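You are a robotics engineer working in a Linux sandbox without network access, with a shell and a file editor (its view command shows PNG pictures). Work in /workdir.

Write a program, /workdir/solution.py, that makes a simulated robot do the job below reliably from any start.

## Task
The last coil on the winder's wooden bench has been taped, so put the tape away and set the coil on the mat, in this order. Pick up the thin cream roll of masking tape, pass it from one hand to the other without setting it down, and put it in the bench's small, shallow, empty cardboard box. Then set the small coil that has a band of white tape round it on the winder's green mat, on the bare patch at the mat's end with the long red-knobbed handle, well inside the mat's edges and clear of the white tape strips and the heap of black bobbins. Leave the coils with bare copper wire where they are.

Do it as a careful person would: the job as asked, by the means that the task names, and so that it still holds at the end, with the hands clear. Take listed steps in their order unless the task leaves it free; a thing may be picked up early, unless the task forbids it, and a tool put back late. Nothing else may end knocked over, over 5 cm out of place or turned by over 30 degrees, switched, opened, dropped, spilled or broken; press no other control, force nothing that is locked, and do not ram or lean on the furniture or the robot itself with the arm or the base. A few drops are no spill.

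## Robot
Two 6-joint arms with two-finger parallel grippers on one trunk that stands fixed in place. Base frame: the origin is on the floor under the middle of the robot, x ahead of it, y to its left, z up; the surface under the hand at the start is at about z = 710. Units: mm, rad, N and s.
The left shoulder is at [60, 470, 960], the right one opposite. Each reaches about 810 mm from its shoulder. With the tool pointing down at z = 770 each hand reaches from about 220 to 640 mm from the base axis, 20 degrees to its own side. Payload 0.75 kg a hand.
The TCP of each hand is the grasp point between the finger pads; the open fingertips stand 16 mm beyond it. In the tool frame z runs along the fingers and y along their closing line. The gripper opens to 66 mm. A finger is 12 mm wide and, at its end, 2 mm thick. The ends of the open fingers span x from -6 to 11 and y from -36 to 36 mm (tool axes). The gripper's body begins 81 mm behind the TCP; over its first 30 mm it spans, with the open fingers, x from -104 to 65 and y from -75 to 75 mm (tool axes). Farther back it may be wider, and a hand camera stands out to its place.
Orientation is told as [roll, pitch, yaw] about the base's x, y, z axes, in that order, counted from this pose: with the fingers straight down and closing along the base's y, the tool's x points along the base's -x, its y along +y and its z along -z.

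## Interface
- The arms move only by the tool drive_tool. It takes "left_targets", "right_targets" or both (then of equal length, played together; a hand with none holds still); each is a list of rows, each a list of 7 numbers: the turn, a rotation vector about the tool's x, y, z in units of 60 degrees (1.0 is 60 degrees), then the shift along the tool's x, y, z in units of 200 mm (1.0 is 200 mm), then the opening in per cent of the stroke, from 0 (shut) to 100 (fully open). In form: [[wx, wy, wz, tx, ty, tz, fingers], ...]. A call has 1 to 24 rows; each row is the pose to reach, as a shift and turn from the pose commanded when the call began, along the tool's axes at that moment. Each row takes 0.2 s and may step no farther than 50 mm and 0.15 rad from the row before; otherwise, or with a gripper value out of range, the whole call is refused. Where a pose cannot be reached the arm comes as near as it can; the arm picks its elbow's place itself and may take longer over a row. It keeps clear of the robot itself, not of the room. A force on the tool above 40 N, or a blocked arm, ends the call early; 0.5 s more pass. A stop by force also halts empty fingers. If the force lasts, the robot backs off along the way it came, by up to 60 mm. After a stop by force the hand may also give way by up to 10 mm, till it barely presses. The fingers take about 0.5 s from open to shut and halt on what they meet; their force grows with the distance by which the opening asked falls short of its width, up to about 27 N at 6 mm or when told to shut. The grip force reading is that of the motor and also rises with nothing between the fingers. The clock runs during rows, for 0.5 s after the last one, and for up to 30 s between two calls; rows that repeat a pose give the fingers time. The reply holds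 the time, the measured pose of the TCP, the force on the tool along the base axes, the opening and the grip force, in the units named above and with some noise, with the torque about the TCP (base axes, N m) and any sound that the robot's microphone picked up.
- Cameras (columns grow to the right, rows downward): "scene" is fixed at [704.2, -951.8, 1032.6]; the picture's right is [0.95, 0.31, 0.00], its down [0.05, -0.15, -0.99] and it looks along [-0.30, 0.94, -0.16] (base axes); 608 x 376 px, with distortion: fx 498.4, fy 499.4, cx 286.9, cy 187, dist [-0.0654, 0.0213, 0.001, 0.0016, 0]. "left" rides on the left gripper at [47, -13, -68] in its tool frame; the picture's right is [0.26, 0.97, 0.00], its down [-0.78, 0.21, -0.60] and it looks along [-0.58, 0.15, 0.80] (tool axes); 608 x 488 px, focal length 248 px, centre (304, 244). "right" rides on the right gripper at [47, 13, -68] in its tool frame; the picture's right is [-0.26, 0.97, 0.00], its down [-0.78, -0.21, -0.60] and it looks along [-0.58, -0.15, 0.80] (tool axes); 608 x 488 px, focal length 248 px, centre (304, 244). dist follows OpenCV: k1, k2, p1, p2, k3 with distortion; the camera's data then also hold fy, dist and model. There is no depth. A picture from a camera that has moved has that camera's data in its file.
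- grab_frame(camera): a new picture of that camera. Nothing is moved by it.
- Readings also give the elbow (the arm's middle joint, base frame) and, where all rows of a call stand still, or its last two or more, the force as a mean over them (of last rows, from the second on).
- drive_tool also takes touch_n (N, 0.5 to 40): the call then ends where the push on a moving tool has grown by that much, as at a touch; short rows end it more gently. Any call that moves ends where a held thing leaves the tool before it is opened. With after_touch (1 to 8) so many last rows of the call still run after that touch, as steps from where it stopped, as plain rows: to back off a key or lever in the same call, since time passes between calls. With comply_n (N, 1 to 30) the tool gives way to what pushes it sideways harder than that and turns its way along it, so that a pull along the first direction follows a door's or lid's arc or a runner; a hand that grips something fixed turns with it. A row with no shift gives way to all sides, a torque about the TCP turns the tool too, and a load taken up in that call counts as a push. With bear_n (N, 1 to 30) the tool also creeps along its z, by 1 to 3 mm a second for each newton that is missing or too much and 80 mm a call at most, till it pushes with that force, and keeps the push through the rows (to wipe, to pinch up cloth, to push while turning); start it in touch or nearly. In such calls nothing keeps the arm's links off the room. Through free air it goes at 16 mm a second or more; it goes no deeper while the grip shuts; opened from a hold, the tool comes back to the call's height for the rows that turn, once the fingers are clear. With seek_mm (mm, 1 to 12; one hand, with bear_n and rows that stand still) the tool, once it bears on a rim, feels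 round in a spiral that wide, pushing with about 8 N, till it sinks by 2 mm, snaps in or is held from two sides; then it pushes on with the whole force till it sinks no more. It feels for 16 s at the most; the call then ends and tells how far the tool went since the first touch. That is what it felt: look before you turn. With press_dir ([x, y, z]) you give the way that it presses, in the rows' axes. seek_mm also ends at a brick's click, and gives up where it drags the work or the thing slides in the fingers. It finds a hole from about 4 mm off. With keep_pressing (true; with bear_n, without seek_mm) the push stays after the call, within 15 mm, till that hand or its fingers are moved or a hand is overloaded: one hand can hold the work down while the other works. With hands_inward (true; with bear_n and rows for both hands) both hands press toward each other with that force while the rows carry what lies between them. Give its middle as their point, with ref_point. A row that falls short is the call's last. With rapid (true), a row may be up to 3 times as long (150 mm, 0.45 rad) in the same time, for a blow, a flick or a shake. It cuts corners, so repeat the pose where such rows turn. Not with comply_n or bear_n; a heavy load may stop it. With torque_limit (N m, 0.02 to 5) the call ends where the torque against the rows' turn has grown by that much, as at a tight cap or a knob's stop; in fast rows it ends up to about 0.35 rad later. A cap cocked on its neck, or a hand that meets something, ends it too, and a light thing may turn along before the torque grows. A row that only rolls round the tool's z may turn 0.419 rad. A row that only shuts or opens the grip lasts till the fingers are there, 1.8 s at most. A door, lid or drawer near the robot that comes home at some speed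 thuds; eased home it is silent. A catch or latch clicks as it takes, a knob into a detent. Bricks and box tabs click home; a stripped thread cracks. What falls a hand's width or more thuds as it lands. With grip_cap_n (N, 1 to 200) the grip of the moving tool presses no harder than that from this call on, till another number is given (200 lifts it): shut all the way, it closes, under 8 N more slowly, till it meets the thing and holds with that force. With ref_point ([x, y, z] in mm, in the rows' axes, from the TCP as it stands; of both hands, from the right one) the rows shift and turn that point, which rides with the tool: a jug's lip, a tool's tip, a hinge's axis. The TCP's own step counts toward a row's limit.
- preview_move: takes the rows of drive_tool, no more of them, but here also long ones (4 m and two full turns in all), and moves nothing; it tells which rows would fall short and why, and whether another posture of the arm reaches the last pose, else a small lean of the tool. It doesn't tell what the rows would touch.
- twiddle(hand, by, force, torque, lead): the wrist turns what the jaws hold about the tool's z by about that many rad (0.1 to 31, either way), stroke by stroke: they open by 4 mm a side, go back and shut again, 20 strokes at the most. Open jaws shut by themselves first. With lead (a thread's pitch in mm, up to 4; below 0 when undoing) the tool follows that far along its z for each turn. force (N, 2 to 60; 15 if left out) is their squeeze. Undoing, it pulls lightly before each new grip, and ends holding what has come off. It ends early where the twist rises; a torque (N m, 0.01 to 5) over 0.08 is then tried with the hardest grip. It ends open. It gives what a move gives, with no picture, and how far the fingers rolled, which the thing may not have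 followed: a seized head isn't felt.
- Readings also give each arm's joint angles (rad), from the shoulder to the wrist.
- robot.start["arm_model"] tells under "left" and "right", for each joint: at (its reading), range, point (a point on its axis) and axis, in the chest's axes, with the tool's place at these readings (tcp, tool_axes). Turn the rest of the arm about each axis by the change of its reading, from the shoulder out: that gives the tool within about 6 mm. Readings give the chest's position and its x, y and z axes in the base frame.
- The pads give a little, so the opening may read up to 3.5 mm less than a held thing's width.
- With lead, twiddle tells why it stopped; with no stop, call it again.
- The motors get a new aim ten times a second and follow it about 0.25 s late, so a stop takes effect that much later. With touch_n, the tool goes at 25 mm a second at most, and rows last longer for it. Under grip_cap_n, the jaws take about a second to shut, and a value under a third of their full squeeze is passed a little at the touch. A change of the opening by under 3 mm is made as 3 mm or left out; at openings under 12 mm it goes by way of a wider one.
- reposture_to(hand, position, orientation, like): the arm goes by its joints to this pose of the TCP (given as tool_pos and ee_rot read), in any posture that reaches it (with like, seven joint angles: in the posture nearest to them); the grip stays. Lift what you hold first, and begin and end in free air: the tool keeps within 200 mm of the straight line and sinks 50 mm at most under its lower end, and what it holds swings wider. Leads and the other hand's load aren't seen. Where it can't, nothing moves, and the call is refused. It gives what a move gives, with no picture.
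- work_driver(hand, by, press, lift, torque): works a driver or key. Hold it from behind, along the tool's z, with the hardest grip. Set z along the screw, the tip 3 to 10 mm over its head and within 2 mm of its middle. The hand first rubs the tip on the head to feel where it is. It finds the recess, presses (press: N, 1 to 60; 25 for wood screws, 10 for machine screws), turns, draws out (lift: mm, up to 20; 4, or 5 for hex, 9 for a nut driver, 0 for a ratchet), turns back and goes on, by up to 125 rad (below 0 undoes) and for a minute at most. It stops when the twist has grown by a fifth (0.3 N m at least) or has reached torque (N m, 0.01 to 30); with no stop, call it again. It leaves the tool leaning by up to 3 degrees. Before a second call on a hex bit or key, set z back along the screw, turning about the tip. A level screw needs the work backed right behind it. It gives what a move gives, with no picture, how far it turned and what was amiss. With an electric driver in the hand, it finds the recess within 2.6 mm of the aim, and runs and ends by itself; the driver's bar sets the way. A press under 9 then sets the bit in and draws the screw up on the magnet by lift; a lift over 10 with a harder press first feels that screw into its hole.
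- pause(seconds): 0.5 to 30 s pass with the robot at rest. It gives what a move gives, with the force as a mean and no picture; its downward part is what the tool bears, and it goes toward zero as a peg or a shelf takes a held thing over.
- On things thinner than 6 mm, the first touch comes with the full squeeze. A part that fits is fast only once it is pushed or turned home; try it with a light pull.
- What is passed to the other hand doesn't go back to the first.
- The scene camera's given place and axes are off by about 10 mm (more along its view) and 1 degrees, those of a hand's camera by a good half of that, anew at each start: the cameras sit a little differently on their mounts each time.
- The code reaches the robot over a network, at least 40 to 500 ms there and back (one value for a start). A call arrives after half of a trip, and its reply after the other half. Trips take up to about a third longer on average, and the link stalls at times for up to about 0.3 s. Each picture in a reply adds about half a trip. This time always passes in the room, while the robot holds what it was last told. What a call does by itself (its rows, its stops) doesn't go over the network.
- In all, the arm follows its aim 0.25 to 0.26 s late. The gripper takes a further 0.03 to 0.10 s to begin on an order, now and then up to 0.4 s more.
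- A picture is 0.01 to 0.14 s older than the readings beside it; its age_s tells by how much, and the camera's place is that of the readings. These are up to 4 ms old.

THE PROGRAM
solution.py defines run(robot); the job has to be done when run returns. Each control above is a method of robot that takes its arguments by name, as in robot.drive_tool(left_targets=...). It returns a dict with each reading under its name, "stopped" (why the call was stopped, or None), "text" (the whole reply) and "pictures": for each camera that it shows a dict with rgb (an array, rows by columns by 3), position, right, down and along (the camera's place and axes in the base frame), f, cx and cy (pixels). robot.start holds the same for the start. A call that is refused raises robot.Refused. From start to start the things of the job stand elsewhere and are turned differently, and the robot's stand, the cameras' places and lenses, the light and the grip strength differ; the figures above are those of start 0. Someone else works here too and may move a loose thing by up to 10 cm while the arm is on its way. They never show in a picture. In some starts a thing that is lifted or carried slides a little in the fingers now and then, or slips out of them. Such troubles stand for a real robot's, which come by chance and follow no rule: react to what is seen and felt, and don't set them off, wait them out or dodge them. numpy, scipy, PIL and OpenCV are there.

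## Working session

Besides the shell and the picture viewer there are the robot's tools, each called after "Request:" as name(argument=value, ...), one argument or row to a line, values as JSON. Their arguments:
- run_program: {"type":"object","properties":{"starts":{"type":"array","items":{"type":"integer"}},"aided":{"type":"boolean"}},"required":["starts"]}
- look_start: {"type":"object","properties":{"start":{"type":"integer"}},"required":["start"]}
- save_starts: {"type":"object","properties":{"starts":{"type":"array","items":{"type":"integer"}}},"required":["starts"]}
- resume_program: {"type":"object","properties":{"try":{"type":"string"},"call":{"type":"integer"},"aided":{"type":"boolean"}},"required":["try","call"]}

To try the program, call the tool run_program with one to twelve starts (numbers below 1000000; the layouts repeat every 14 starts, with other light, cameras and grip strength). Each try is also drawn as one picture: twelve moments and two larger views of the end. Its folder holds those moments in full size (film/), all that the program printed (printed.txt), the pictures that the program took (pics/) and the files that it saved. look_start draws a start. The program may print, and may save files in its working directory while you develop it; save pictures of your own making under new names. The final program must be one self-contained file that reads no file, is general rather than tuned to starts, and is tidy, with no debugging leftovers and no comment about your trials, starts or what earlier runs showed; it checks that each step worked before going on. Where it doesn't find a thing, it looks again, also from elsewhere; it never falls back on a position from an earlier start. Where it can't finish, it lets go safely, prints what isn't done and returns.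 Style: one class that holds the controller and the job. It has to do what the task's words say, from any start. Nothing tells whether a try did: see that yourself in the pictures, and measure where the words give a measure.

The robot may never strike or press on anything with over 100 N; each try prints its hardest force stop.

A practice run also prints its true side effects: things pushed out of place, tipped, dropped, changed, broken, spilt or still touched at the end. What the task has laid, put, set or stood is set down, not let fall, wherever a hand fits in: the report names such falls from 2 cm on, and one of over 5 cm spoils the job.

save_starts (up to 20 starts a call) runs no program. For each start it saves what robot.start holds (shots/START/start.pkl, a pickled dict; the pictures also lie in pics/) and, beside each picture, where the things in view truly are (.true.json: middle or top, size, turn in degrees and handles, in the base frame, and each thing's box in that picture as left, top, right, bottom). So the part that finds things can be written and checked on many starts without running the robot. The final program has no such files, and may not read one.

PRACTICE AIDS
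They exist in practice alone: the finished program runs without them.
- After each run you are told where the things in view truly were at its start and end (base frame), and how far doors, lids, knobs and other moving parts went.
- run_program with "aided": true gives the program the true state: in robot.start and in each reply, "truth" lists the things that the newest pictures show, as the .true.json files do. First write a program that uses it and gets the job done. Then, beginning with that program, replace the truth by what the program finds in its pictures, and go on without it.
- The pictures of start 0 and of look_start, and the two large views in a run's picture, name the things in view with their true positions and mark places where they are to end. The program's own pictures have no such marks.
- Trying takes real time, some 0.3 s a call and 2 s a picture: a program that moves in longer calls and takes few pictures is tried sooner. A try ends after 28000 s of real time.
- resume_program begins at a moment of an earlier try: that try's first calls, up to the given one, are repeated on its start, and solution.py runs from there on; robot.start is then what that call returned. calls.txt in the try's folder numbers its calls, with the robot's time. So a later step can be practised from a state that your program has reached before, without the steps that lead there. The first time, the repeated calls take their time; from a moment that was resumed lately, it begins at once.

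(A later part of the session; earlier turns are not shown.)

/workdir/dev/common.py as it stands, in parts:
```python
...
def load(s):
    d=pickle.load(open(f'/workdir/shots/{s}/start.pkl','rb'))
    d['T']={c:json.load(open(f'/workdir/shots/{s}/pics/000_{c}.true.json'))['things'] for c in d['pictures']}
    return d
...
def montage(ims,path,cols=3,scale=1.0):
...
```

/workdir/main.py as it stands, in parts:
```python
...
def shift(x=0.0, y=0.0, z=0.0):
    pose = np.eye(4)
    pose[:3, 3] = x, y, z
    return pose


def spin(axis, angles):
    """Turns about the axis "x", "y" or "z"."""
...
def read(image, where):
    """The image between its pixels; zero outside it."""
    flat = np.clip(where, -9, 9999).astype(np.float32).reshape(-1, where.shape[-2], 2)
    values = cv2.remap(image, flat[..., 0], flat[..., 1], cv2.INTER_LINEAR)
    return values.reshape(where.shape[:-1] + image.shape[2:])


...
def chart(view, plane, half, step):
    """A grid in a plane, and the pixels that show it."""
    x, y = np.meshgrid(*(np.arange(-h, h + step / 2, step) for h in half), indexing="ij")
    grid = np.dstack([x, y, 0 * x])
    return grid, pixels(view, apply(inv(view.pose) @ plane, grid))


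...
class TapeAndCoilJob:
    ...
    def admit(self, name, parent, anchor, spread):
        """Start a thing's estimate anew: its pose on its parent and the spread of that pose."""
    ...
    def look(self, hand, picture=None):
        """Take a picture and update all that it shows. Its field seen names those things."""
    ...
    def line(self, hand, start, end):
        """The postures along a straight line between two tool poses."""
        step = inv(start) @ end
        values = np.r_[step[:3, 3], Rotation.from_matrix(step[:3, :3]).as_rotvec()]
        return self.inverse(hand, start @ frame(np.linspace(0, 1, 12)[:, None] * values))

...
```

```bash
cd /workdir && sed -n 480,1100p main.py
```

```text
        if "box" not in self.anchors:
            return False
        x, y, _ = (inv(self.pose("box")) @ pose)[:3, 3]
        return abs(x) < BOX_LENGTH and abs(y) < BOX_WIDTH

    def see_coils(self, view):
        """Note the coils in view: small patches on the bench that are not the wood's colour."""
        step, plane = 1.5, self.pose("mat") @ shift(-185, 300, COIL_HEIGHT / 2 - MAT_HEIGHT)
        grid, where = chart(view, plane, (215, 400), step)
        top, clear = read(view.rgb, where), read(view.clear, where) > 0.99
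        clear &= norm(apply(plane, grid) - view.pose[:3, 3], axis=2) < 2.6 * (view.pose - plane)[2, 3]
        if clear.sum() < 2000:
            return
        wood = self.wood.setdefault(view.hand, np.median(top[clear], 0))
        top[~clear] = np.median(top[clear], 0)
        around = cv2.medianBlur(top.mean(2).astype(np.uint8), 51)
        tint = (top + 4) / (wood + 4)
        odd = (tint[..., 2] > 1.25 * tint[..., 0]) | (tint[..., 0] > 1.3 * tint[..., 1])
        odd = (odd | (top.mean(2) < 0.5 * around)).astype(np.uint8)
        odd = cv2.morphologyEx(cv2.morphologyEx(odd, cv2.MORPH_CLOSE, disc(2)), cv2.MORPH_OPEN, disc(5))
        inner = cv2.erode(clear.astype(np.uint8), disc(1))
        for contour in cv2.findContours(odd, cv2.RETR_LIST, cv2.CHAIN_APPROX_NONE)[0]:
            (j, i), size, _ = cv2.minAreaRect(contour)
            whole = inner[contour[:, 0, 1], contour[:, 0, 0]].mean() > 0.9
            if whole and odd[int(i), int(j)] and 17 < step * min(size) < 38 and step * max(size) < 75:
                self.note_coil(view, plane @ shift(*grid[int(i), int(j)]))

    def note_coil(self, view, middle):
        top, score = match_coil(view, middle @ shift(z=COIL_HEIGHT / 2), 9)
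        upright = score > 0.6
        pose = top if upright else middle @ shift(z=COIL_HEIGHT / 2)
        coil = min(self.coils, key=lambda known: gap(known.pose, pose), default=None)
        if coil is None or gap(coil.pose, pose) > 24:
            coil = SimpleNamespace(copper=None, detail=0.0)
            self.coils.append(coil)
        coil.pose, coil.upright, coil.score = pose, upright, score
        view.coils.append(coil)
        if upright:
            self.judge_winding(view, coil)

    def judge_winding(self, view, coil):
        """Keep the share of copper on a coil's barrel from the view that shows most of it."""
        eye = view.pose[:3, 3] - coil.pose[:3, 3]
        hidden = 2.5 + 4.5 * eye[2] / max(norm(eye[:2]), 1)
        depths = np.arange(max(hidden, 5), 13.5, 0.5)
        detail = len(depths) * 0.5 * view.focal * norm(eye[:2]) / norm(eye) ** 2
        if detail > coil.detail:
            ways = spin("z", np.arctan2(eye[1], eye[0]) + np.linspace(-0.7, 0.7, 9))[:, :3, 0]
            barrel = coil.pose[:3, 3] + 10.5 * ways - depths[:, None, None] * [0, 0, 1]
            tint = (read(view.rgb, pixels(view, apply(inv(view.pose), barrel))) + 2) / self.wood[view.hand]
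            coil.copper, coil.detail = np.mean(tint[..., 0] > 1.1 * tint[..., 1]), detail

    def viewpoints(self, hand):
        side = SIDE[hand]
        return [shift(x, side * y, z) @ pointing(-side * heading, tilt) for x, y, z, heading, tilt in (
            (370, 320, 1000, 0.0, -0.3), (400, 130, 970, 0.6, -0.3), (470, 230, 960, 0.2, -0.1),
            (330, 0, 980, 1.1, -0.2), (330, 330, 900, 0.9, -0.1), (440, 80, 880, 0.3, 0.2))]

    def search(self, name, hands):
        """Look from one place after another until a thing shows."""
        for hand in hands:
            self.park(OTHER[hand])
            for pose in self.viewpoints(hand):
                self.travel(hand, pose)
                if name in self.look(hand).seen:
                    return
        raise RuntimeError(f"the {name} was not found")

    # ------------------------------------------------------------ keeping clear

    def obstacles(self):
        """Blocks (pose, low corner, high corner) that stand for the room; the bench is the first."""
        blocks = [(self.pose("bench"), (0, -700, -50), (1200, 900, 0)),
                  (np.eye(4), (-150, -625, 770), (172, 625, 835))]
        for arm in self.arms.values():
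            blocks.append((shift(*arm.shoulder), (-70, -70, -130), (70, 70, 40)))
        if "mat" in self.anchors:
            parts = [((-6, -3, -18), (300, 603, 0)), ((125, 15, 0), (300, 585, 45)),
                     ((145, -50, -90), (450, 0, 215)), ((165, 0, 90), (450, 650, 250)),
                     ((190, -200, 150), (400, -20, 350)), ((60, 630, 60), (400, 950, 350)),
                     ((-140, 640, -90), (145, 875, 55))]
            parts += [((86, y - 18, 120), (200, y + 18, 162)) for y in range(74, 600, 100)]
            blocks += [(self.pose("mat"), low, high) for low, high in parts]
        if "box" in self.anchors:
            for half in (self.pose("box"), self.pose("box") @ spin("z", np.pi)):
                blocks += [(half, (BOX_LENGTH, -75, -BOX_HEIGHT), (BOX_LENGTH + 18, 75, 1)),
                           (half, (-92, BOX_WIDTH, -BOX_HEIGHT), (92, BOX_WIDTH + 22, 1))]
        return blocks

    def spheres(self, hand, joints, opening):
        """Balls that cover the fingers (the first eight), hand, forearm and load."""
        balls = [(x, side * (opening / 2 + y), z, radius) for side in (-1, 1) for x, y, z, radius in
                 ((4, 2, 10, 7), (4, 5, -8, 12), (3, 9, -30, 19), (0, 10, -58, 23))]
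        balls += [(0, y, -96, 27) for y in (-50, -25, 0, 25, 50)]
        balls += [(-50, 0, -112, 20), (-85, 0, -110, 31), (51, -13 * SIDE[hand], -76, 19)]
        balls += [(0, 0, z, 37) for z in (-135, -170, -200)]
        if self.load[hand] == "roll":
            held = inv(self.pose(hand)) @ self.pose("roll") @ shift(z=-ROLL_HEIGHT / 2)
            balls += [(*point, 6) for point in apply(held, ROLL_WALL * RADII[::3])]
        balls = np.array(balls, float)
        forearm = np.array([(0, 0, z, 34) for z in (0, 60, 120, 170, 215, 260)], float)
        centres = np.concatenate([apply(self.forward(hand, joints), balls[:, :3]),
                                  apply(self.elbow(hand, joints), forearm[:, :3])], -2)
        return centres, np.r_[balls[:, 3], forearm[:, 3]]

    def clearance(self, hand, joints, opening, surface=None, target=None):
        """How far postures keep from all else. Fingers may come to the height surface."""
        centres, radii = self.spheres(hand, joints, opening)
        blocks = self.obstacles()
        blocks += [(coil.pose, (-15, -15, -COIL_HEIGHT), (15, 15, 3))
                   for coil in self.coils if coil is not target]
        other = OTHER[hand]
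        others, sizes = self.spheres(other, self.posture(other), self.width(other))
        nearest = (norm(centres[..., None, :] - others[sizes > 6], axis=-1) - sizes[sizes > 6]).min(-1)
        for pose, low, high in blocks:
            local = apply(inv(pose), centres)
            outside = np.maximum(np.array(low) - local, local - np.array(high))
            distance = norm(outside.clip(0), axis=-1) + outside.max(-1).clip(None, 0)
            if surface is not None and pose[2, 3] + high[2] < surface + 1:
                distance[..., radii < 13] = np.inf
            nearest = np.minimum(nearest, distance)
        return (nearest - radii).min(-1)

    def rate(self, hand, poses, opening, surface=None, target=None):
        """How good tool poses are; below zero they are out of reach or touch something."""
        joints, slack = self.inverse(hand, np.asarray(poses))
        room = self.clearance(hand, joints, opening, surface, target)
        merit = 40 + np.minimum(room, 22) + 60 * np.minimum(slack, 0.2)
        merit -= 1.5 * abs(joints[..., [3, 5]]).sum(-1)
        return np.where((room > 2) & (slack > 0), merit, merit - 200)

    @staticmethod
    def best(options, merits, what):
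        if np.max(merits) < 0:
            raise RuntimeError(f"there is no free way to {what}")
        return options[int(np.argmax(merits))]

    # ------------------------------------------------------------ moving

    def width(self, hand):
        return self.reading[hand + "_grip_width"]

    def note_reply(self, reply):
        self.reading = reply
        for hand in SIDE:
            joints = self.inverse(hand, self.read_tool(hand))[0]
            self.loosen(hand, 0.0015 * min(abs(joints - self.joints[hand]).max(), 1))
            self.joints[hand] = joints

    def fix_aim(self, hand):
        """Command the pose that the hand is in, so that the rows have a known origin."""
        tool = self.read_tool(hand)
        self.aim[hand], self.trim[hand] = self.inverse(hand, tool)[0], np.zeros(6)
        try:
            self.note_reply(self.robot.reposture_to(
                hand=hand, position=self.reading[hand + "_tool_pos"],
                orientation=self.reading[hand + "_ee_rot"], like=self.reading[hand + "_joint angles"]))
        except self.robot.Refused:
            pass

    def send(self, hand, aims, openings):
        """Drive through motor aims (joint angles), one a row."""
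        for first in range(0, len(aims), 24):
            part = slice(first, first + 24)
            steps = inv(self.forward(hand, self.aim[hand])) @ self.forward(hand, np.array(aims[part]))
            rows = np.c_[Rotation.from_matrix(steps[:, :3, :3]).as_rotvec() / np.radians(60),
                         steps[:, :3, 3] / 200, np.clip(np.array(openings[part]) / STROKE * 100, 0, 100)]
            self.note_reply(self.robot.drive_tool(**{hand + "_targets": rows.tolist()}))
            self.aim[hand], self.opening[hand] = aims[part][-1], openings[part][-1]
            stopped = self.reading["stopped"]
            if stopped:
                self.fix_aim(hand)
                raise RuntimeError(f"the {hand} hand was stopped: {stopped}")

    def lead(self, hand, joints, way):
        """How far the aim has to lie from the joints to beat friction and sag, going that way."""
        arm = self.arms[hand]
        reach = arm.upper * np.sin(joints[1] + arm.bend) + arm.fore * np.sin(joints[1] + joints[2])
        sag = np.array([0, -0.052 * reach, -6.5, 0, 0, 0])
        friction = np.array([3.5, 0.047 * reach, 8.5, 4, 5.5, 6])
        return (sag + way * friction) / 1000 + self.trim[hand]

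    def follow(self, hand, path, pace, touching=False):
        """Move through true postures, by at most pace mm a row, easing in and out."""
        turns = abs(np.diff(path, axis=0))
        lengths = np.maximum(norm(np.diff(self.forward(hand, path)[:, :3, 3], axis=0), axis=1),
                             250 * norm(turns, axis=1))
        marks = np.r_[0, np.cumsum(lengths + 1e-6)]
        times = np.linspace(0, np.pi, int(1.5 * marks[-1] / pace) + 3)
        goals = np.array([np.interp(marks[-1] * (1 - np.cos(times)) / 2, marks, angles)
                          for angles in path.T]).T - self.state[self.slots[hand]]
        lead, corners = self.aim[hand] - goals[0], []
        for goal, step in zip(goals[1:], np.diff(goals, axis=0)):
            lead = lead + (self.lead(hand, goal, np.sign(step)) - lead) * (1 - np.exp(-abs(step) / 0.002))
            corners.append(goal + lead)
        aims = [self.aim[hand]]
        for corner in corners + [corners[-1], corners[-1], goals[-1] + self.lead(hand, goals[-1], 0)]:
            step = inv(self.forward(hand, aims[-1])) @ self.forward(hand, corner)
            size = max(norm(step[:3, 3]) / 45, Rotation.from_matrix(step[:3, :3]).magnitude() / 0.135)
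            aims += list(np.linspace(aims[-1], corner, int(size) + 2)[1:])
        self.send(hand, aims[1:], [self.opening[hand]] * (len(aims) - 1))
        if not touching:
            self.trim[hand] += 0.5 * np.clip(goals[-1] - self.joints[hand], -0.02, 0.02)
        self.check_load(hand)

    def line(self, hand, start, end):
        """The postures along a straight line between two tool poses."""
        step = inv(start) @ end
        values = np.r_[step[:3, 3], Rotation.from_matrix(step[:3, :3]).as_rotvec()]
        return self.inverse(hand, start @ frame(np.linspace(0, 1, 12)[:, None] * values))

    def slide(self, hand, pose, pace=12, touching=False):
        """Move straight to a pose nearby."""
        path, slack = self.line(hand, self.pose(hand), pose)
        if abs(np.diff(path, axis=0)).max() > 0.5 or slack[-1] < min(slack[0], -0.15):
            raise RuntimeError(f"the {hand} arm is at the end of its reach")
        self.follow(hand, path, pace, touching)

    def travel(self, hand, pose):
        """Go to a pose by the joints, rising at either end as far as needed to keep clear."""
        ends = []
        for end in (self.pose(hand), pose):
            inward = np.clip((380 - end[0, 3]) / 200, -1, 1)
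            lines = [self.line(hand, end, shift(inward * back, 0, rise) @ end)
                     for back, rise in ((0, 0), (0, 50), (50, 30), (50, 100), (90, 170))]
            ends.append([path for path, slack in lines if slack.min() >= min(slack[0], 0) - 0.05
                         and abs(np.diff(path, axis=0)).max() < 0.5])
        paths = np.array([np.r_[out, np.linspace(out[-1], back[-1], 30), back[::-1]]
                          for out, back in itertools.product(*ends)])
        room = self.clearance(hand, paths, self.width(hand))
        wanted = np.minimum(30, np.minimum(room[0, 0] + 2 * np.arange(-11, 43).clip(0),
                                           room[0, -1] + 2 * np.arange(42, -12, -1).clip(0)))
        merits = 100 + (room - wanted).min(1) - 3 * abs(np.diff(paths, axis=1)).max(2).sum(1)
        merits[room.min(1) < min(3, wanted.min() - 3)] = -1
        self.follow(hand, self.best(paths, merits, "the next pose"), 30)

    def park(self, hand):
        rest = self.viewpoints(hand)[0]
        if gap(self.pose(hand), rest) > 30:
            self.travel(hand, rest)

    def grip(self, hand, opening):
        """Move the fingers gently, with the arm at rest."""
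        width = self.width(hand)
        openings = list(np.linspace(width, opening, int(abs(opening - width) / 12) + 2)[1:]) + [opening] * 2
        self.send(hand, [self.aim[hand]] * len(openings), openings)

    def holds(self, hand, name):
        low, high = {"roll": (3, 13), "coil": (14, 33)}[name]
        return self.opening[hand] == 0 and low < self.width(hand) < high

    def check_load(self, hand):
        if self.load[hand] and not self.holds(hand, self.load[hand]):
            raise RuntimeError(f"the {self.load[hand]} is not in the {hand} hand")

    def close_on(self, hand, name):
        """Shut the fingers; from here on the thing's estimate rides with this hand."""
        self.grip(hand, 0)
        if not self.holds(hand, name):
            raise RuntimeError(f"the {hand} hand missed the {name}")
        self.admit(name, hand, inv(self.pose(hand)) @ self.pose(name), HELD)
        self.load[hand] = name

    def let_go(self, hand, opening):
        name, self.load[hand] = self.load[hand], None
        if name and self.anchors[name][0] == hand:
            del self.anchors[name]
< truncated lines 268-272 >
...r hand in SIDE:
            if not (self.load[hand] and self.holds(hand, self.load[hand])):
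                if self.opening[hand] < STROKE:
                    self.let_go(hand, max(self.opening[hand], self.width(hand) + 14))
                    self.slide(hand, self.pose(hand) @ shift(z=-70))
                    self.grip(hand, STROKE)

    # ------------------------------------------------------------ the tape

    def roll_grasps(self, hand):
        """Grasps across the roll's wall, relative to its middle, and their merits."""
        options = list(itertools.product(all_round(24), (-1, 1), (0, 0.2, 0.4, 0.55)))
        grasps = np.array([shift(z=-ROLL_HEIGHT) @ pinch(heading, tilt) @ shift(y=side * ROLL_WALL)
                           for heading, side, tilt in options])
        poses = shift(*self.pose("roll")[:3, 3]) @ grasps
        merits = self.rate(hand, [poses, shift(z=60) @ poses], 36, self.pose("bench")[2, 3]).min(0)
        return grasps, merits - 20 * np.array(options)[:, 2]

    def box_places(self, hand, held):
        """Tool poses, relative to the box, that lay a roll so held on its floor; their merits."""
        box, places, leans = self.pose("box"), [], []
        outward = unit((box[:3, 3] - self.arms[hand].shoulder) * [1, 1, 0]) @ box[:3, :3]
        lowest = np.r_[apply(held @ shift(z=-ROLL_HEIGHT), ROLL_OUTER * RADII),
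                       FINGERTIP[1:3] * [1, 0, 1]]
        for yaw, lean in itertools.product(all_round(24), (0, 0.12, 0.25, 0.4)):
            tool = frame(np.r_[0, 0, 0, lean * np.cross(outward, [0, 0, 1])]) @ spin("z", yaw) @ inv(held)
            x, y = -unit(tool[:2, 3]) * [17, 3]
            places.append(shift(x, y, BOX_FLOOR - BOX_HEIGHT - apply(tool, lowest)[:, 2].min()) @ tool)
            leans.append(lean)
        poses = box @ np.array(places)
        merits = self.rate(hand, [poses, shift(z=100) @ poses], 18, self.pose("bench")[2, 3]).min(0)
        return places, merits - 50 * np.array(leans)

    def taker_side(self, hand):
        """The side of its fingers on which a hand best holds the roll for the box; its merit."""
        merit, side = max((self.box_places(hand, inv(self.taking(side, 0)))[1].max(), side)
                          for side in (-1, 1))
        return side, merit

    @staticmethod
    def taking(side, heading):
        """The taker's grasp, relative to the face of the roll that it comes from."""
        return shift(z=-ROLL_HEIGHT - 4) @ pinch(heading, 0) @ shift(y=side * ROLL_WALL)

    def choose_giver(self):
        merits = [min(self.roll_grasps(hand)[1].max(), self.taker_side(OTHER[hand])[1] + 12)
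                  - SIDE[hand] * self.pose("roll")[1, 3] / 50 for hand in SIDE]
        return self.best(list(SIDE), merits, "the roll and the box")

    def pick_roll(self, hand):
        """Come down on the roll in steps, looking at each, and start over if it has moved."""
        for _ in range(4):
            planned = self.pose("roll")
            grasp = self.best(*self.roll_grasps(hand), "the roll")
            self.travel(hand, shift(*planned[:3, 3]) @ shift(z=70) @ grasp)
            for height in (35, 16, 0):
                if "roll" not in self.look(hand).seen:
                    raise RuntimeError("the roll is no longer where it was")
                if gap(self.pose("roll"), planned) > 12:
                    break
                if self.opening[hand] != 36:
                    self.grip(hand, 36)
                goal = shift(*self.pose("roll")[:3, 3]) @ shift(z=height) @ grasp
                self.slide(hand, goal, 6, touching=height == 0)
            else:
                self.close_on(hand, "roll")
                self.slide(hand, shift(z=50) @ self.pose(hand))
                self.look(hand)
                return
        raise RuntimeError("the roll keeps moving")

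    def meeting(self, giver, taker):
        """The giver's pose for the pass, and the taker's grasp from the roll's other face."""
        held = inv(self.pose(giver)) @ self.pose("roll")
        back = shift(z=-ROLL_HEIGHT) @ spin("x", np.pi)
        side = self.taker_side(taker)[0]
        grasp = max((back @ self.taking(side, heading) for heading in all_round(36)),
                    key=lambda pose: gap(pose, inv(held)))
        rolls = np.array([shift(x, 0, z) @ spin("x", SIDE[taker] * np.pi / 2) @ spin("z", turn)
                          for x in (340, 400) for z in (890, 930, 970) for turn in all_round(16)])
        gives, takes = rolls @ inv(held), rolls @ grasp
        merits = (self.rate(giver, [gives, gives @ shift(z=-60)], 30).min(0)
                  + self.rate(taker, [takes, takes @ shift(z=-60)], 36).min(0))
        merits += 10 * takes[:, 2, 0] - (rolls[:, 2, 3] - 890) / 20
        return self.best(gives, merits, "pass the roll"), grasp

    def pass_roll(self, giver, taker):
        pose, grasp = self.meeting(giver, taker)
        self.travel(giver, pose)
        self.travel(taker, self.pose("roll") @ grasp @ shift(z=-65))
        for distance in (40, 22, 0):
            view = self.take_view(taker)
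            self.see_held_roll(view)
            if "roll" not in view.seen:
                self.see_held_roll(self.take_view(giver))
            self.check_load(giver)
            if self.opening[taker] != 36:
                self.grip(taker, 36)
            self.slide(taker, self.pose("roll") @ grasp @ shift(z=-distance), 6)
        self.close_on(taker, "roll")
        turned = self.anchors["roll"][1] @ shift(z=-ROLL_HEIGHT) @ spin("x", np.pi)
        self.admit("roll", taker, turned, HELD)
        self.let_go(giver, 32)
        self.slide(giver, self.pose(giver) @ shift(z=-60))
        self.check_load(taker)
        self.taker = taker
        self.grip(giver, STROKE)

    def lay_roll(self, hand):
        """Lower the held roll to the box's floor, open a little and rise."""
        for _ in range(4):
            planned = self.pose("box")
            place = self.best(*self.box_places(hand, inv(self.pose(hand)) @ self.pose("roll")), "the box")
            self.travel(hand, shift(z=150) @ planned @ place)
            if "box" not in self.look(hand).seen:
                self.search("box", (hand, OTHER[hand]))
                self.park(OTHER[hand])
            elif abs(self.pose("box") - planned)[:2] @ [100, 0, 0, 1] @ [1, 1] < 15:
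                self.slide(hand, shift(z=90) @ self.pose("box") @ place)
                seen = self.look(hand).seen
                if abs(self.pose("box") - planned)[:2] @ [100, 0, 0, 1] @ [1, 1] < 15:
                    break
        else:
            raise RuntimeError("the box keeps moving")
        self.slide(hand, shift(z=75) @ self.pose("box") @ place, 6)
        self.slide(hand, shift(z=1) @ self.pose("box") @ place, 8, touching=True)
        self.let_go(hand, 20)
        self.slide(hand, shift(z=110) @ self.pose(hand))
        self.grip(hand, STROKE)

    def put_tape_away(self):
        """Go on from wherever the roll is until it is seen in the box."""
        hand = next((hand for hand in SIDE if self.load[hand] == "roll"), None)
        if hand is None:
            if "roll" not in self.anchors:
                self.search("roll", ("right", "left"))
            if self.taker and self.in_box(self.pose("roll")):
                return
            for each in SIDE:
                self.park(each)
            hand = self.taker or self.choose_giver()
            try:
                self.pick_roll(hand)
            finally:
                if not self.load[hand]:
                    del self.anchors["roll"]
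        if not self.taker:
            self.pass_roll(hand, OTHER[hand])
        self.park(OTHER[self.taker])
        self.lay_roll(self.taker)
        if "roll" not in self.look(self.taker).seen:
            self.search("roll", (self.taker, OTHER[self.taker]))
        if not self.in_box(self.pose("roll")):
            raise RuntimeError("the roll is not in the box")

    # ------------------------------------------------------------ the coil

    def inspect(self, coil):
        """Look at a coil's barrel from the side. False if the coil is not there."""
        poses = [shift(*coil.pose[:3, 3]) @ spin("z", heading) @ shift(-back, 0, up) @ pointing(0, tilt)
                 for heading in all_round(16) for back, up, tilt in ((70, 35, 0), (40, 45, 0.35), (100, 90, 0.35))]
        hand = "right" if coil.pose[1, 3] < 80 else "left"
        self.park(OTHER[hand])
        self.travel(hand, self.best(poses, self.rate(hand, poses, STROKE), "the coil"))
        return any(seen is coil for seen in self.look(hand).coils)

    def find_taped_coil(self):
        """The coil whose barrel shows tape instead of copper."""
        places = [(hand, pose) for hand in ("right", "left") for pose in self.viewpoints(hand)]
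        for hand, pose in places:
            for coil in sorted(self.coils, key=lambda coil: 0.5 if coil.copper is None else coil.copper):
                if coil.detail > 4 and coil.copper > 0.4:
                    continue
                coil.copper, coil.detail = None, 0.0
                if not self.inspect(coil):
                    self.coils = [known for known in self.coils if known is not coil]
                elif coil.detail > 2 and coil.copper < 0.3:
                    return coil
            self.park(OTHER[hand])
            self.travel(hand, pose)
            self.look(hand)
        raise RuntimeError("the taped coil was not found")

    def plan_coil(self, hand, coil):
        """A grasp relative to the coil's top, and that top's goal relative to the mat."""
        yaw = np.arctan2(coil.pose[1, 0], coil.pose[0, 0])
        mat, plans, merits = self.pose("mat"), [], []
        goals = np.array([shift(x, y, COIL_HEIGHT) @ spin("z", heading)
                          for x in (44, 52) for y in (75, 90, 105) for heading in all_round(24)])
        turns = all_round(24)
        for tilt in (-0.5, -0.35, -0.2, 0, 0.2, 0.35, 0.5, 0.6):
            grasp = shift(6 * np.tan(tilt), 0, 3 - COIL_HEIGHT) @ pinch(0, tilt)
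            picks = shift(*coil.pose[:3, 3]) @ spin("z", yaw + turns) @ grasp
            pick = self.rate(hand, [picks, shift(z=50) @ picks], 50, self.pose("bench")[2, 3], coil).min(0)
            pick -= 10 * abs(np.sin(2 * turns))
            places = mat @ goals @ grasp
            place = self.rate(hand, [places, shift(z=25) @ places, places @ shift(z=-45)], 44, mat[2, 3]).min(0)
            place -= norm(goals[:, :2, 3] - [52, 90], axis=1) / 8
            plans.append((yaw + turns[pick.argmax()], grasp, goals[place.argmax()]))
            merits.append(pick.max() + place.max() - 8 * abs(tilt) - 5 * (tilt < 0))
        return self.best(plans, merits, "take the coil to the mat")

    def sight_coil(self, hand, coil):
        """Look at the coil from close by and fuse its middle."""
        view = self.look(hand)
        if not any(seen is coil for seen in view.coils):
            raise RuntimeError("the coil is no longer where it was")
        found = pixels(view, apply(inv(view.pose) @ coil.pose, np.zeros((2, 3))))
        fit = SimpleNamespace(pose=coil.pose, points=np.zeros((2, 3)), found=found, normals=np.eye(2))
        self.settle(view, "coil", fit, COIL_HEIGHT, 1.2)

    def pick_coil(self, hand):
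        coil = self.find_taped_coil()
        self.park(OTHER[hand])
        heading, grasp, self.coil_goal = self.plan_coil(hand, coil)
        self.travel(hand, shift(*coil.pose[:3, 3]) @ shift(z=55) @ spin("z", heading) @ grasp)
        for height in (28, 0):
            self.sight_coil(hand, coil)
            if height == 0:
                self.grip(hand, 50)
            self.slide(hand, shift(*self.pose("coil")[:3, 3]) @ shift(z=height) @ spin("z", heading) @ grasp, 6)
        held = inv(self.pose(hand)) @ shift(*self.pose("coil")[:3, 3]) @ spin("z", heading)
        held[1, 3] = 0
        self.close_on(hand, "coil")
        self.admit("coil", hand, held, HELD)
        self.coils = [known for known in self.coils if known is not coil]
        self.slide(hand, shift(z=45) @ self.pose(hand))

    def set_coil(self, hand):
        """Stand the held coil on the mat, open and draw back."""
        place = self.coil_goal @ inv(self.pose("coil")) @ self.pose(hand)
        self.travel(hand, shift(-70, 0, 45) @ self.pose("mat") @ place)
        self.look(hand)
        self.slide(hand, shift(z=25) @ self.pose("mat") @ place)
        self.slide(hand, shift(z=10) @ self.pose("mat") @ place, 5)
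        self.slide(hand, shift(z=-4) @ self.pose("mat") @ place, 3, touching=True)
        self.let_go(hand, 44)
        self.slide(hand, self.pose(hand) @ shift(z=-45), 8)
        self.grip(hand, STROKE)

    def put_coil_on_mat(self):
        hand = "right"
        if self.load[hand] != "coil":
            self.pick_coil(hand)
        self.set_coil(hand)
        goal = self.pose("mat") @ self.coil_goal
        top, score = match_coil(self.take_view(hand), goal, 25)
        if score < 0.5 or gap(top, goal) > 18:
            raise RuntimeError("the coil is not seen standing on the bare patch")

    # ------------------------------------------------------------ the job

    def survey(self):
        """Calibrate both arms on the bench's things and find the mat and the box."""
        for hand in ("left", "right"):
            self.park(hand)
        for hand in ("right", "left"):
            self.look(hand)
            self.travel(hand, self.viewpoints(hand)[1])
            self.look(hand)
            self.park(hand)
        for name, hands in (("mat", ("right", "left")), ("box", ("left", "right"))):
            if name not in self.anchors:
                self.search(name, hands)

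    def attempt(self, step, tries):
        """Run a step until it works. Gives the last trouble, or None."""
        trouble = None
        for _ in range(tries):
            try:
                if trouble:
                    self.recover()
                step()
                return None
            except (RuntimeError, self.robot.Refused) as error:
                trouble = str(error)
                print("Trouble:", trouble)
        return trouble

    def run(self):
        for hand in ("right", "left"):
            self.look(hand, self.robot.start["pictures"][hand])
        self.coils = []
        for hand in SIDE:
            self.fix_aim(hand)
        steps = ((self.survey, "the tape is not put away and the coil is not on the mat"),
                 (self.put_tape_away, "the tape is not put away and the coil is not on the mat"),
                 (self.put_coil_on_mat, "the coil is not on the mat"))
        for step, undone in steps:
            trouble = self.attempt(step, 4)
            if trouble:
                print(f"Not done: {undone} ({trouble}).")
                break
        else:
            print("Done: the tape is in the box and the taped coil is on the mat.")
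        for hand in SIDE:
            self.park(hand)


def run(robot):
    TapeAndCoilJob(robot).run()
```

```bash
cd /workdir && sed -n 740,760p main.py; cat dev/common.py dev/t_start.py; nproc; free -g; ls shots/0 shots/0/pics; cat shots/0/pics/*scene.true.json | head -80
```

```text
        self.admit(name, hand, inv(self.pose(hand)) @ self.pose(name), HELD)
        self.load[hand] = name

    def let_go(self, hand, opening):
        name, self.load[hand] = self.load[hand], None
        if name and self.anchors[name][0] == hand:
            del self.anchors[name]
        self.grip(hand, opening)

    def recover(self):
        """After a failed step, open the hands that hold nothing and draw them back."""
        for hand in SIDE:
            if not (self.load[hand] and self.holds(hand, self.load[hand])):
                if self.opening[hand] < STROKE:
                    self.let_go(hand, max(self.opening[hand], self.width(hand) + 14))
                    self.slide(hand, self.pose(hand) @ shift(z=-70))
                    self.grip(hand, STROKE)

    # ------------------------------------------------------------ the tape

    def roll_grasps(self, hand):
import pickle,json,numpy as np,cv2
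from scipy.spatial.transform import Rotation as Rot
np.set_printoptions(precision=2,suppress=True,linewidth=170)
DOWN=np.diag([-1.,1,-1])
def load(s):
    d=pickle.load(open(f'/workdir/shots/{s}/start.pkl','rb'))
    d['T']={c:json.load(open(f'/workdir/shots/{s}/pics/000_{c}.true.json'))['things'] for c in d['pictures']}
    return d
def toolR(rpy): return Rot.from_euler('xyz',rpy).as_matrix()@DOWN
def camR(p): return np.array([p['right'],p['down'],p['along']]).T
def proj(p,X):
    X=np.atleast_2d(np.array(X,float)); c=(X-p['position'])@camR(p)
    K=np.array([[p['f'],0,p['cx']],[0,p.get('fy',p['f']),p['cy']],[0,0,1]])
    return cv2.projectPoints(c,np.zeros(3),np.zeros(3),K,np.array(p.get('dist',np.zeros(5)),float))[0][:,0]
def montage(ims,path,cols=3,scale=1.0):
    ims=[cv2.resize(np.ascontiguousarray(i),None,fx=scale,fy=scale,interpolation=cv2.INTER_AREA if scale<1 else cv2.INTER_CUBIC) for i in ims]
    h=max(i.shape[0] for i in ims); w=max(i.shape[1] for i in ims)
    M=np.zeros((h*((len(ims)+cols-1)//cols),w*cols,3),np.uint8)
    for k,i in enumerate(ims):
        if i.ndim==2: i=np.dstack([i]*3)
        M[k//cols*h:k//cols*h+i.shape[0],k%cols*w:k%cols*w+i.shape[1]]=i
    cv2.imwrite(path,M[...,::-1])
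import sys,time; sys.path[:0]=['dev','.']
from common import load,montage,np,cv2
import main as M
from types import SimpleNamespace as NS
np.set_printoptions(precision=0)
ims=[]
for s in (map(int,sys.argv[1:]) if sys.argv[1:] else range(28)):
    d=load(s); J=M.TapeAndCoilJob(NS(start=d)); T={t['name'].split()[-1]:t for t in d['T']['scene'] if t['name'] in('started masking tape roll','empty packing box','green mat','taped coil')}
    t=time.time(); V=[J.look(h,d['pictures'][h]) for h in('right','left')]
    o=[]
    for n in('mat','roll','box'):
        if n in J.anchors:
            tr=np.array(T[n]['top'])-[55,95,0] if n=='mat' else np.array(T[n]['centre'])
            o.append(f"{n}{(J.pose(n)[:3,3]-tr)[:2]}")
    print(s,'%.1fs'%(time.time()-t),[''.join(sorted(x[0] for x in v.seen)) for v in V],*o,'z%.0f'%J.pose('bench')[2,3],' '.join(f"{(c.pose[:3,3]-T['coil']['centre'])[:2]}{c.score:.2f}/{c.copper if c.copper is None else round(c.copper,1)}/{c.detail:.0f}" for c in J.coils))
    for v in V: ims.append((v.rgb*(1+(1-v.clear[...,None])*[1.5,0,0])).clip(0,255).astype(np.uint8))
montage(ims[:8],'pics/a.png',4,.6)
2
               total        used        free      shared  buff/cache   available
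Mem:               3           0           3           0           0           3
Swap:              0           0           0
shots/0:
pics
start.pkl

shots/0/pics:
000_left.json
000_left.png
000_left.true.json
000_right.json
000_right.png
000_right.true.json
000_scene.json
000_scene.png
000_scene.true.json
{"time_s": 0.0, "things": [{"name": "started masking tape roll", "centre": [550.0, -203.0, 714.0], "size": [92.0, 92.0, 8.0], "yaw": -63.0, "tilt": 0, "foot_top_z": [710.0, 718.0], "box": [311, 294, 359, 321]}, {"name": "empty packing box", "centre": [328.0, 27.0, 745.0], "size": [193.0, 162.0, 70.0], "yaw": -28.0, "tilt": 0, "foot_top_z": [710.0, 780.0], "box": [211, 214, 314, 272]}, {"name": "taped coil", "centre": [428.0, -291.0, 719.0], "size": [26.0, 24.0, 19.0], "yaw": -122.0, "tilt": 0, "foot_top_z": [710.0, 729.0], "box": [239, 305, 257, 324]}, {"name": "green mat", "top": [655.0, -305.0, 800.0], "size": [160.0, 84.0], "yaw": -90.0}, {"name": "tape strip", "centre": [610.0, 17.0, 800.0], "size": [8.0, 12.0, 0.0], "yaw": -87.0, "tilt": 0, "foot_top_z": [800.0, 800.0]}, {"name": "tape strip", "centre": [609.0, -27.0, 800.0], "size": [8.0, 12.0, 0.0], "yaw": -86.0, "tilt": 0, "foot_top_z": [800.0, 800.0]}, {"name": "tape strip", "centre": [609.0, -41.0, 800.0], "size": [8.0, 13.0, 0.0], "yaw": -86.0, "tilt": 0, "foot_top_z": [800.0, 800.0]}, {"name": "wound coil", "centre": [698.0, -326.0, 937.0], "size": [26.0, 24.0, 19.0], "yaw": -90.0, "tilt": 90, "foot_top_z": [925.0, 949.0], "box": [431, 175, 448, 197]}, {"name": "wound coil", "centre": [698.0, 74.0, 937.0], "size": [26.0, 24.0, 19.0], "yaw": -90.0, "tilt": 90, "foot_top_z": [925.0, 949.0], "box": [440, 150, 451, 156]}, {"name": "wound coil", "centre": [698.0, -26.0, 937.0], "size": [26.0, 24.0, 19.0], "yaw":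 -90.0, "tilt": 90, "foot_top_z": [925.0, 949.0], "box": [439, 154, 450, 162]}, {"name": "loosely wound reject coil", "centre": [259.0, -420.0, 719.0], "size": [26.0, 24.0, 19.0], "yaw": -90.0, "tilt": 0, "foot_top_z": [710.0, 729.0], "box": [90, 323, 112, 345]}, {"name": "tape strip end", "centre": [678.0, 23.0, 805.0], "moves": "turns", "axis": [0.05, -1.0, 0.0], "pivot": [676.0, 20.0, 800.0], "now": 71.7, "shut_open": [0.0, 110.0]}, {"name": "wound coil", "centre": [698.0, 174.0, 937.0], "size": [26.0, 24.0, 19.0], "yaw": -90.0, "tilt": 90, "foot_top_z": [925.0, 949.0], "box": [441, 146, 451, 154]}, {"name": "wound coil", "centre": [698.0, -126.0, 937.0], "size": [26.0, 24.0, 19.0], "yaw": -90.0, "tilt": 90, "foot_top_z": [925.0, 949.0], "box": [437, 159, 450, 169]}, {"name": "tape strip end", "centre": [681.0, -62.0, 800.0], "moves": "turns", "axis": [0.07, -1.0, 0.0], "pivot": [673.0, -65.0, 800.0], "now": -0.0, "shut_open": [0.0, 110.0]}, {"name": "wound coil", "centre": [698.0, -226.0, 937.0], "size": [26.0, 24.0, 19.0], "yaw": -90.0, "tilt": 90, "foot_top_z": [925.0, 949.0], "box": [434, 166, 449, 178]}]}
```

View /workdir/start0/pics/000_scene.png

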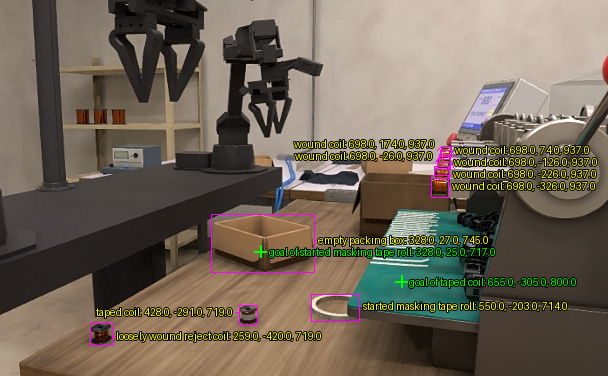

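View /workdir/start0/pics/000_right.png

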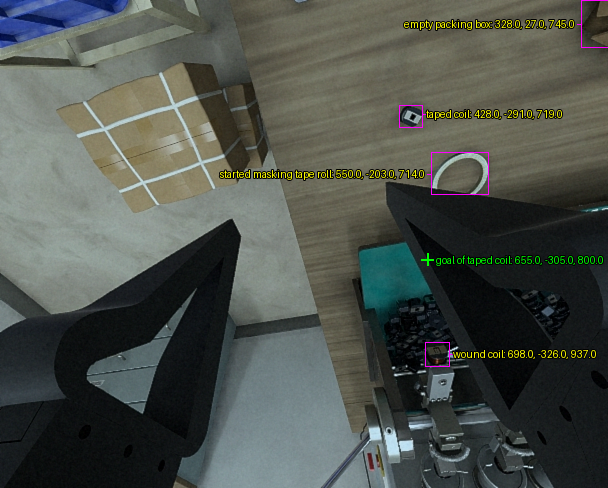

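View /workdir/start0/pics/000_left.png

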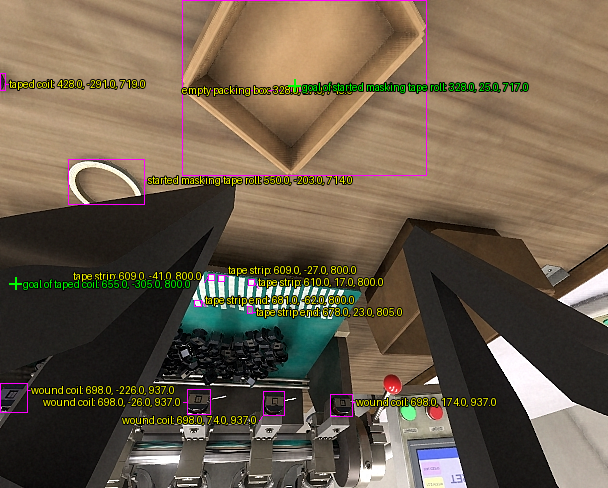

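```bash
cd /workdir && rm -f dev/cal.pkl && cat > dev/t_mat.py <<'EOF'
import sys,time; sys.path[:0]=['dev','.']
from common import load,montage,np,cv2,proj
import main as M
from types import SimpleNamespace as NS
ims=[]
for s in (0,1,2,3,4,5):
    d=load(s); J=M.TapeAndCoilJob(NS(start=d)); T={t['name'].split()[-1]:t for t in d['T']['scene'] if t['name'] in('started masking tape roll','empty packing box','green mat','taped coil')}
    J.admit('bench',None,M.shift(z=710),(0,0,0,0,0,0))
    J.admit('roll','bench',M.shift(*T['roll']['centre'][:2],8),(.3,.3,.1,.001,.001,.001))
    J.admit('box','bench',M.shift(*T['box']['centre'][:2],70)@M.spin('z',np.radians(T['box']['yaw'])),(2,2,.1,.001,.001,.02))
    v=J.look('left',d['pictures']['left'])
    c=np.array(T['mat']['top'])-[55,95,0]
    g,w=M.chart(v,M.shift(*c)@M.shift(50,350,0),(150,400),1)
    im=M.read(v.rgb,w).astype(np.uint8)
    for y in range(0,751,50): cv2.line(im,(y+50,80),(y+50,100),(255,0,0)); cv2.putText(im,str(y),(y+40,75),0,.35,(255,255,0))
    cv2.line(im,(0,100),(800,100),(255,0,0))
    ims.append(im); print(v.seen)
montage(ims,'pics/a.png',2,1)
EOF
python dev/t_mat.py
```

```text
{'box', 'roll'}
{'box'}
{'box'}
{'box', 'roll', 'mat'}
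{'box', 'roll', 'mat'}
{'box', 'roll'}
```

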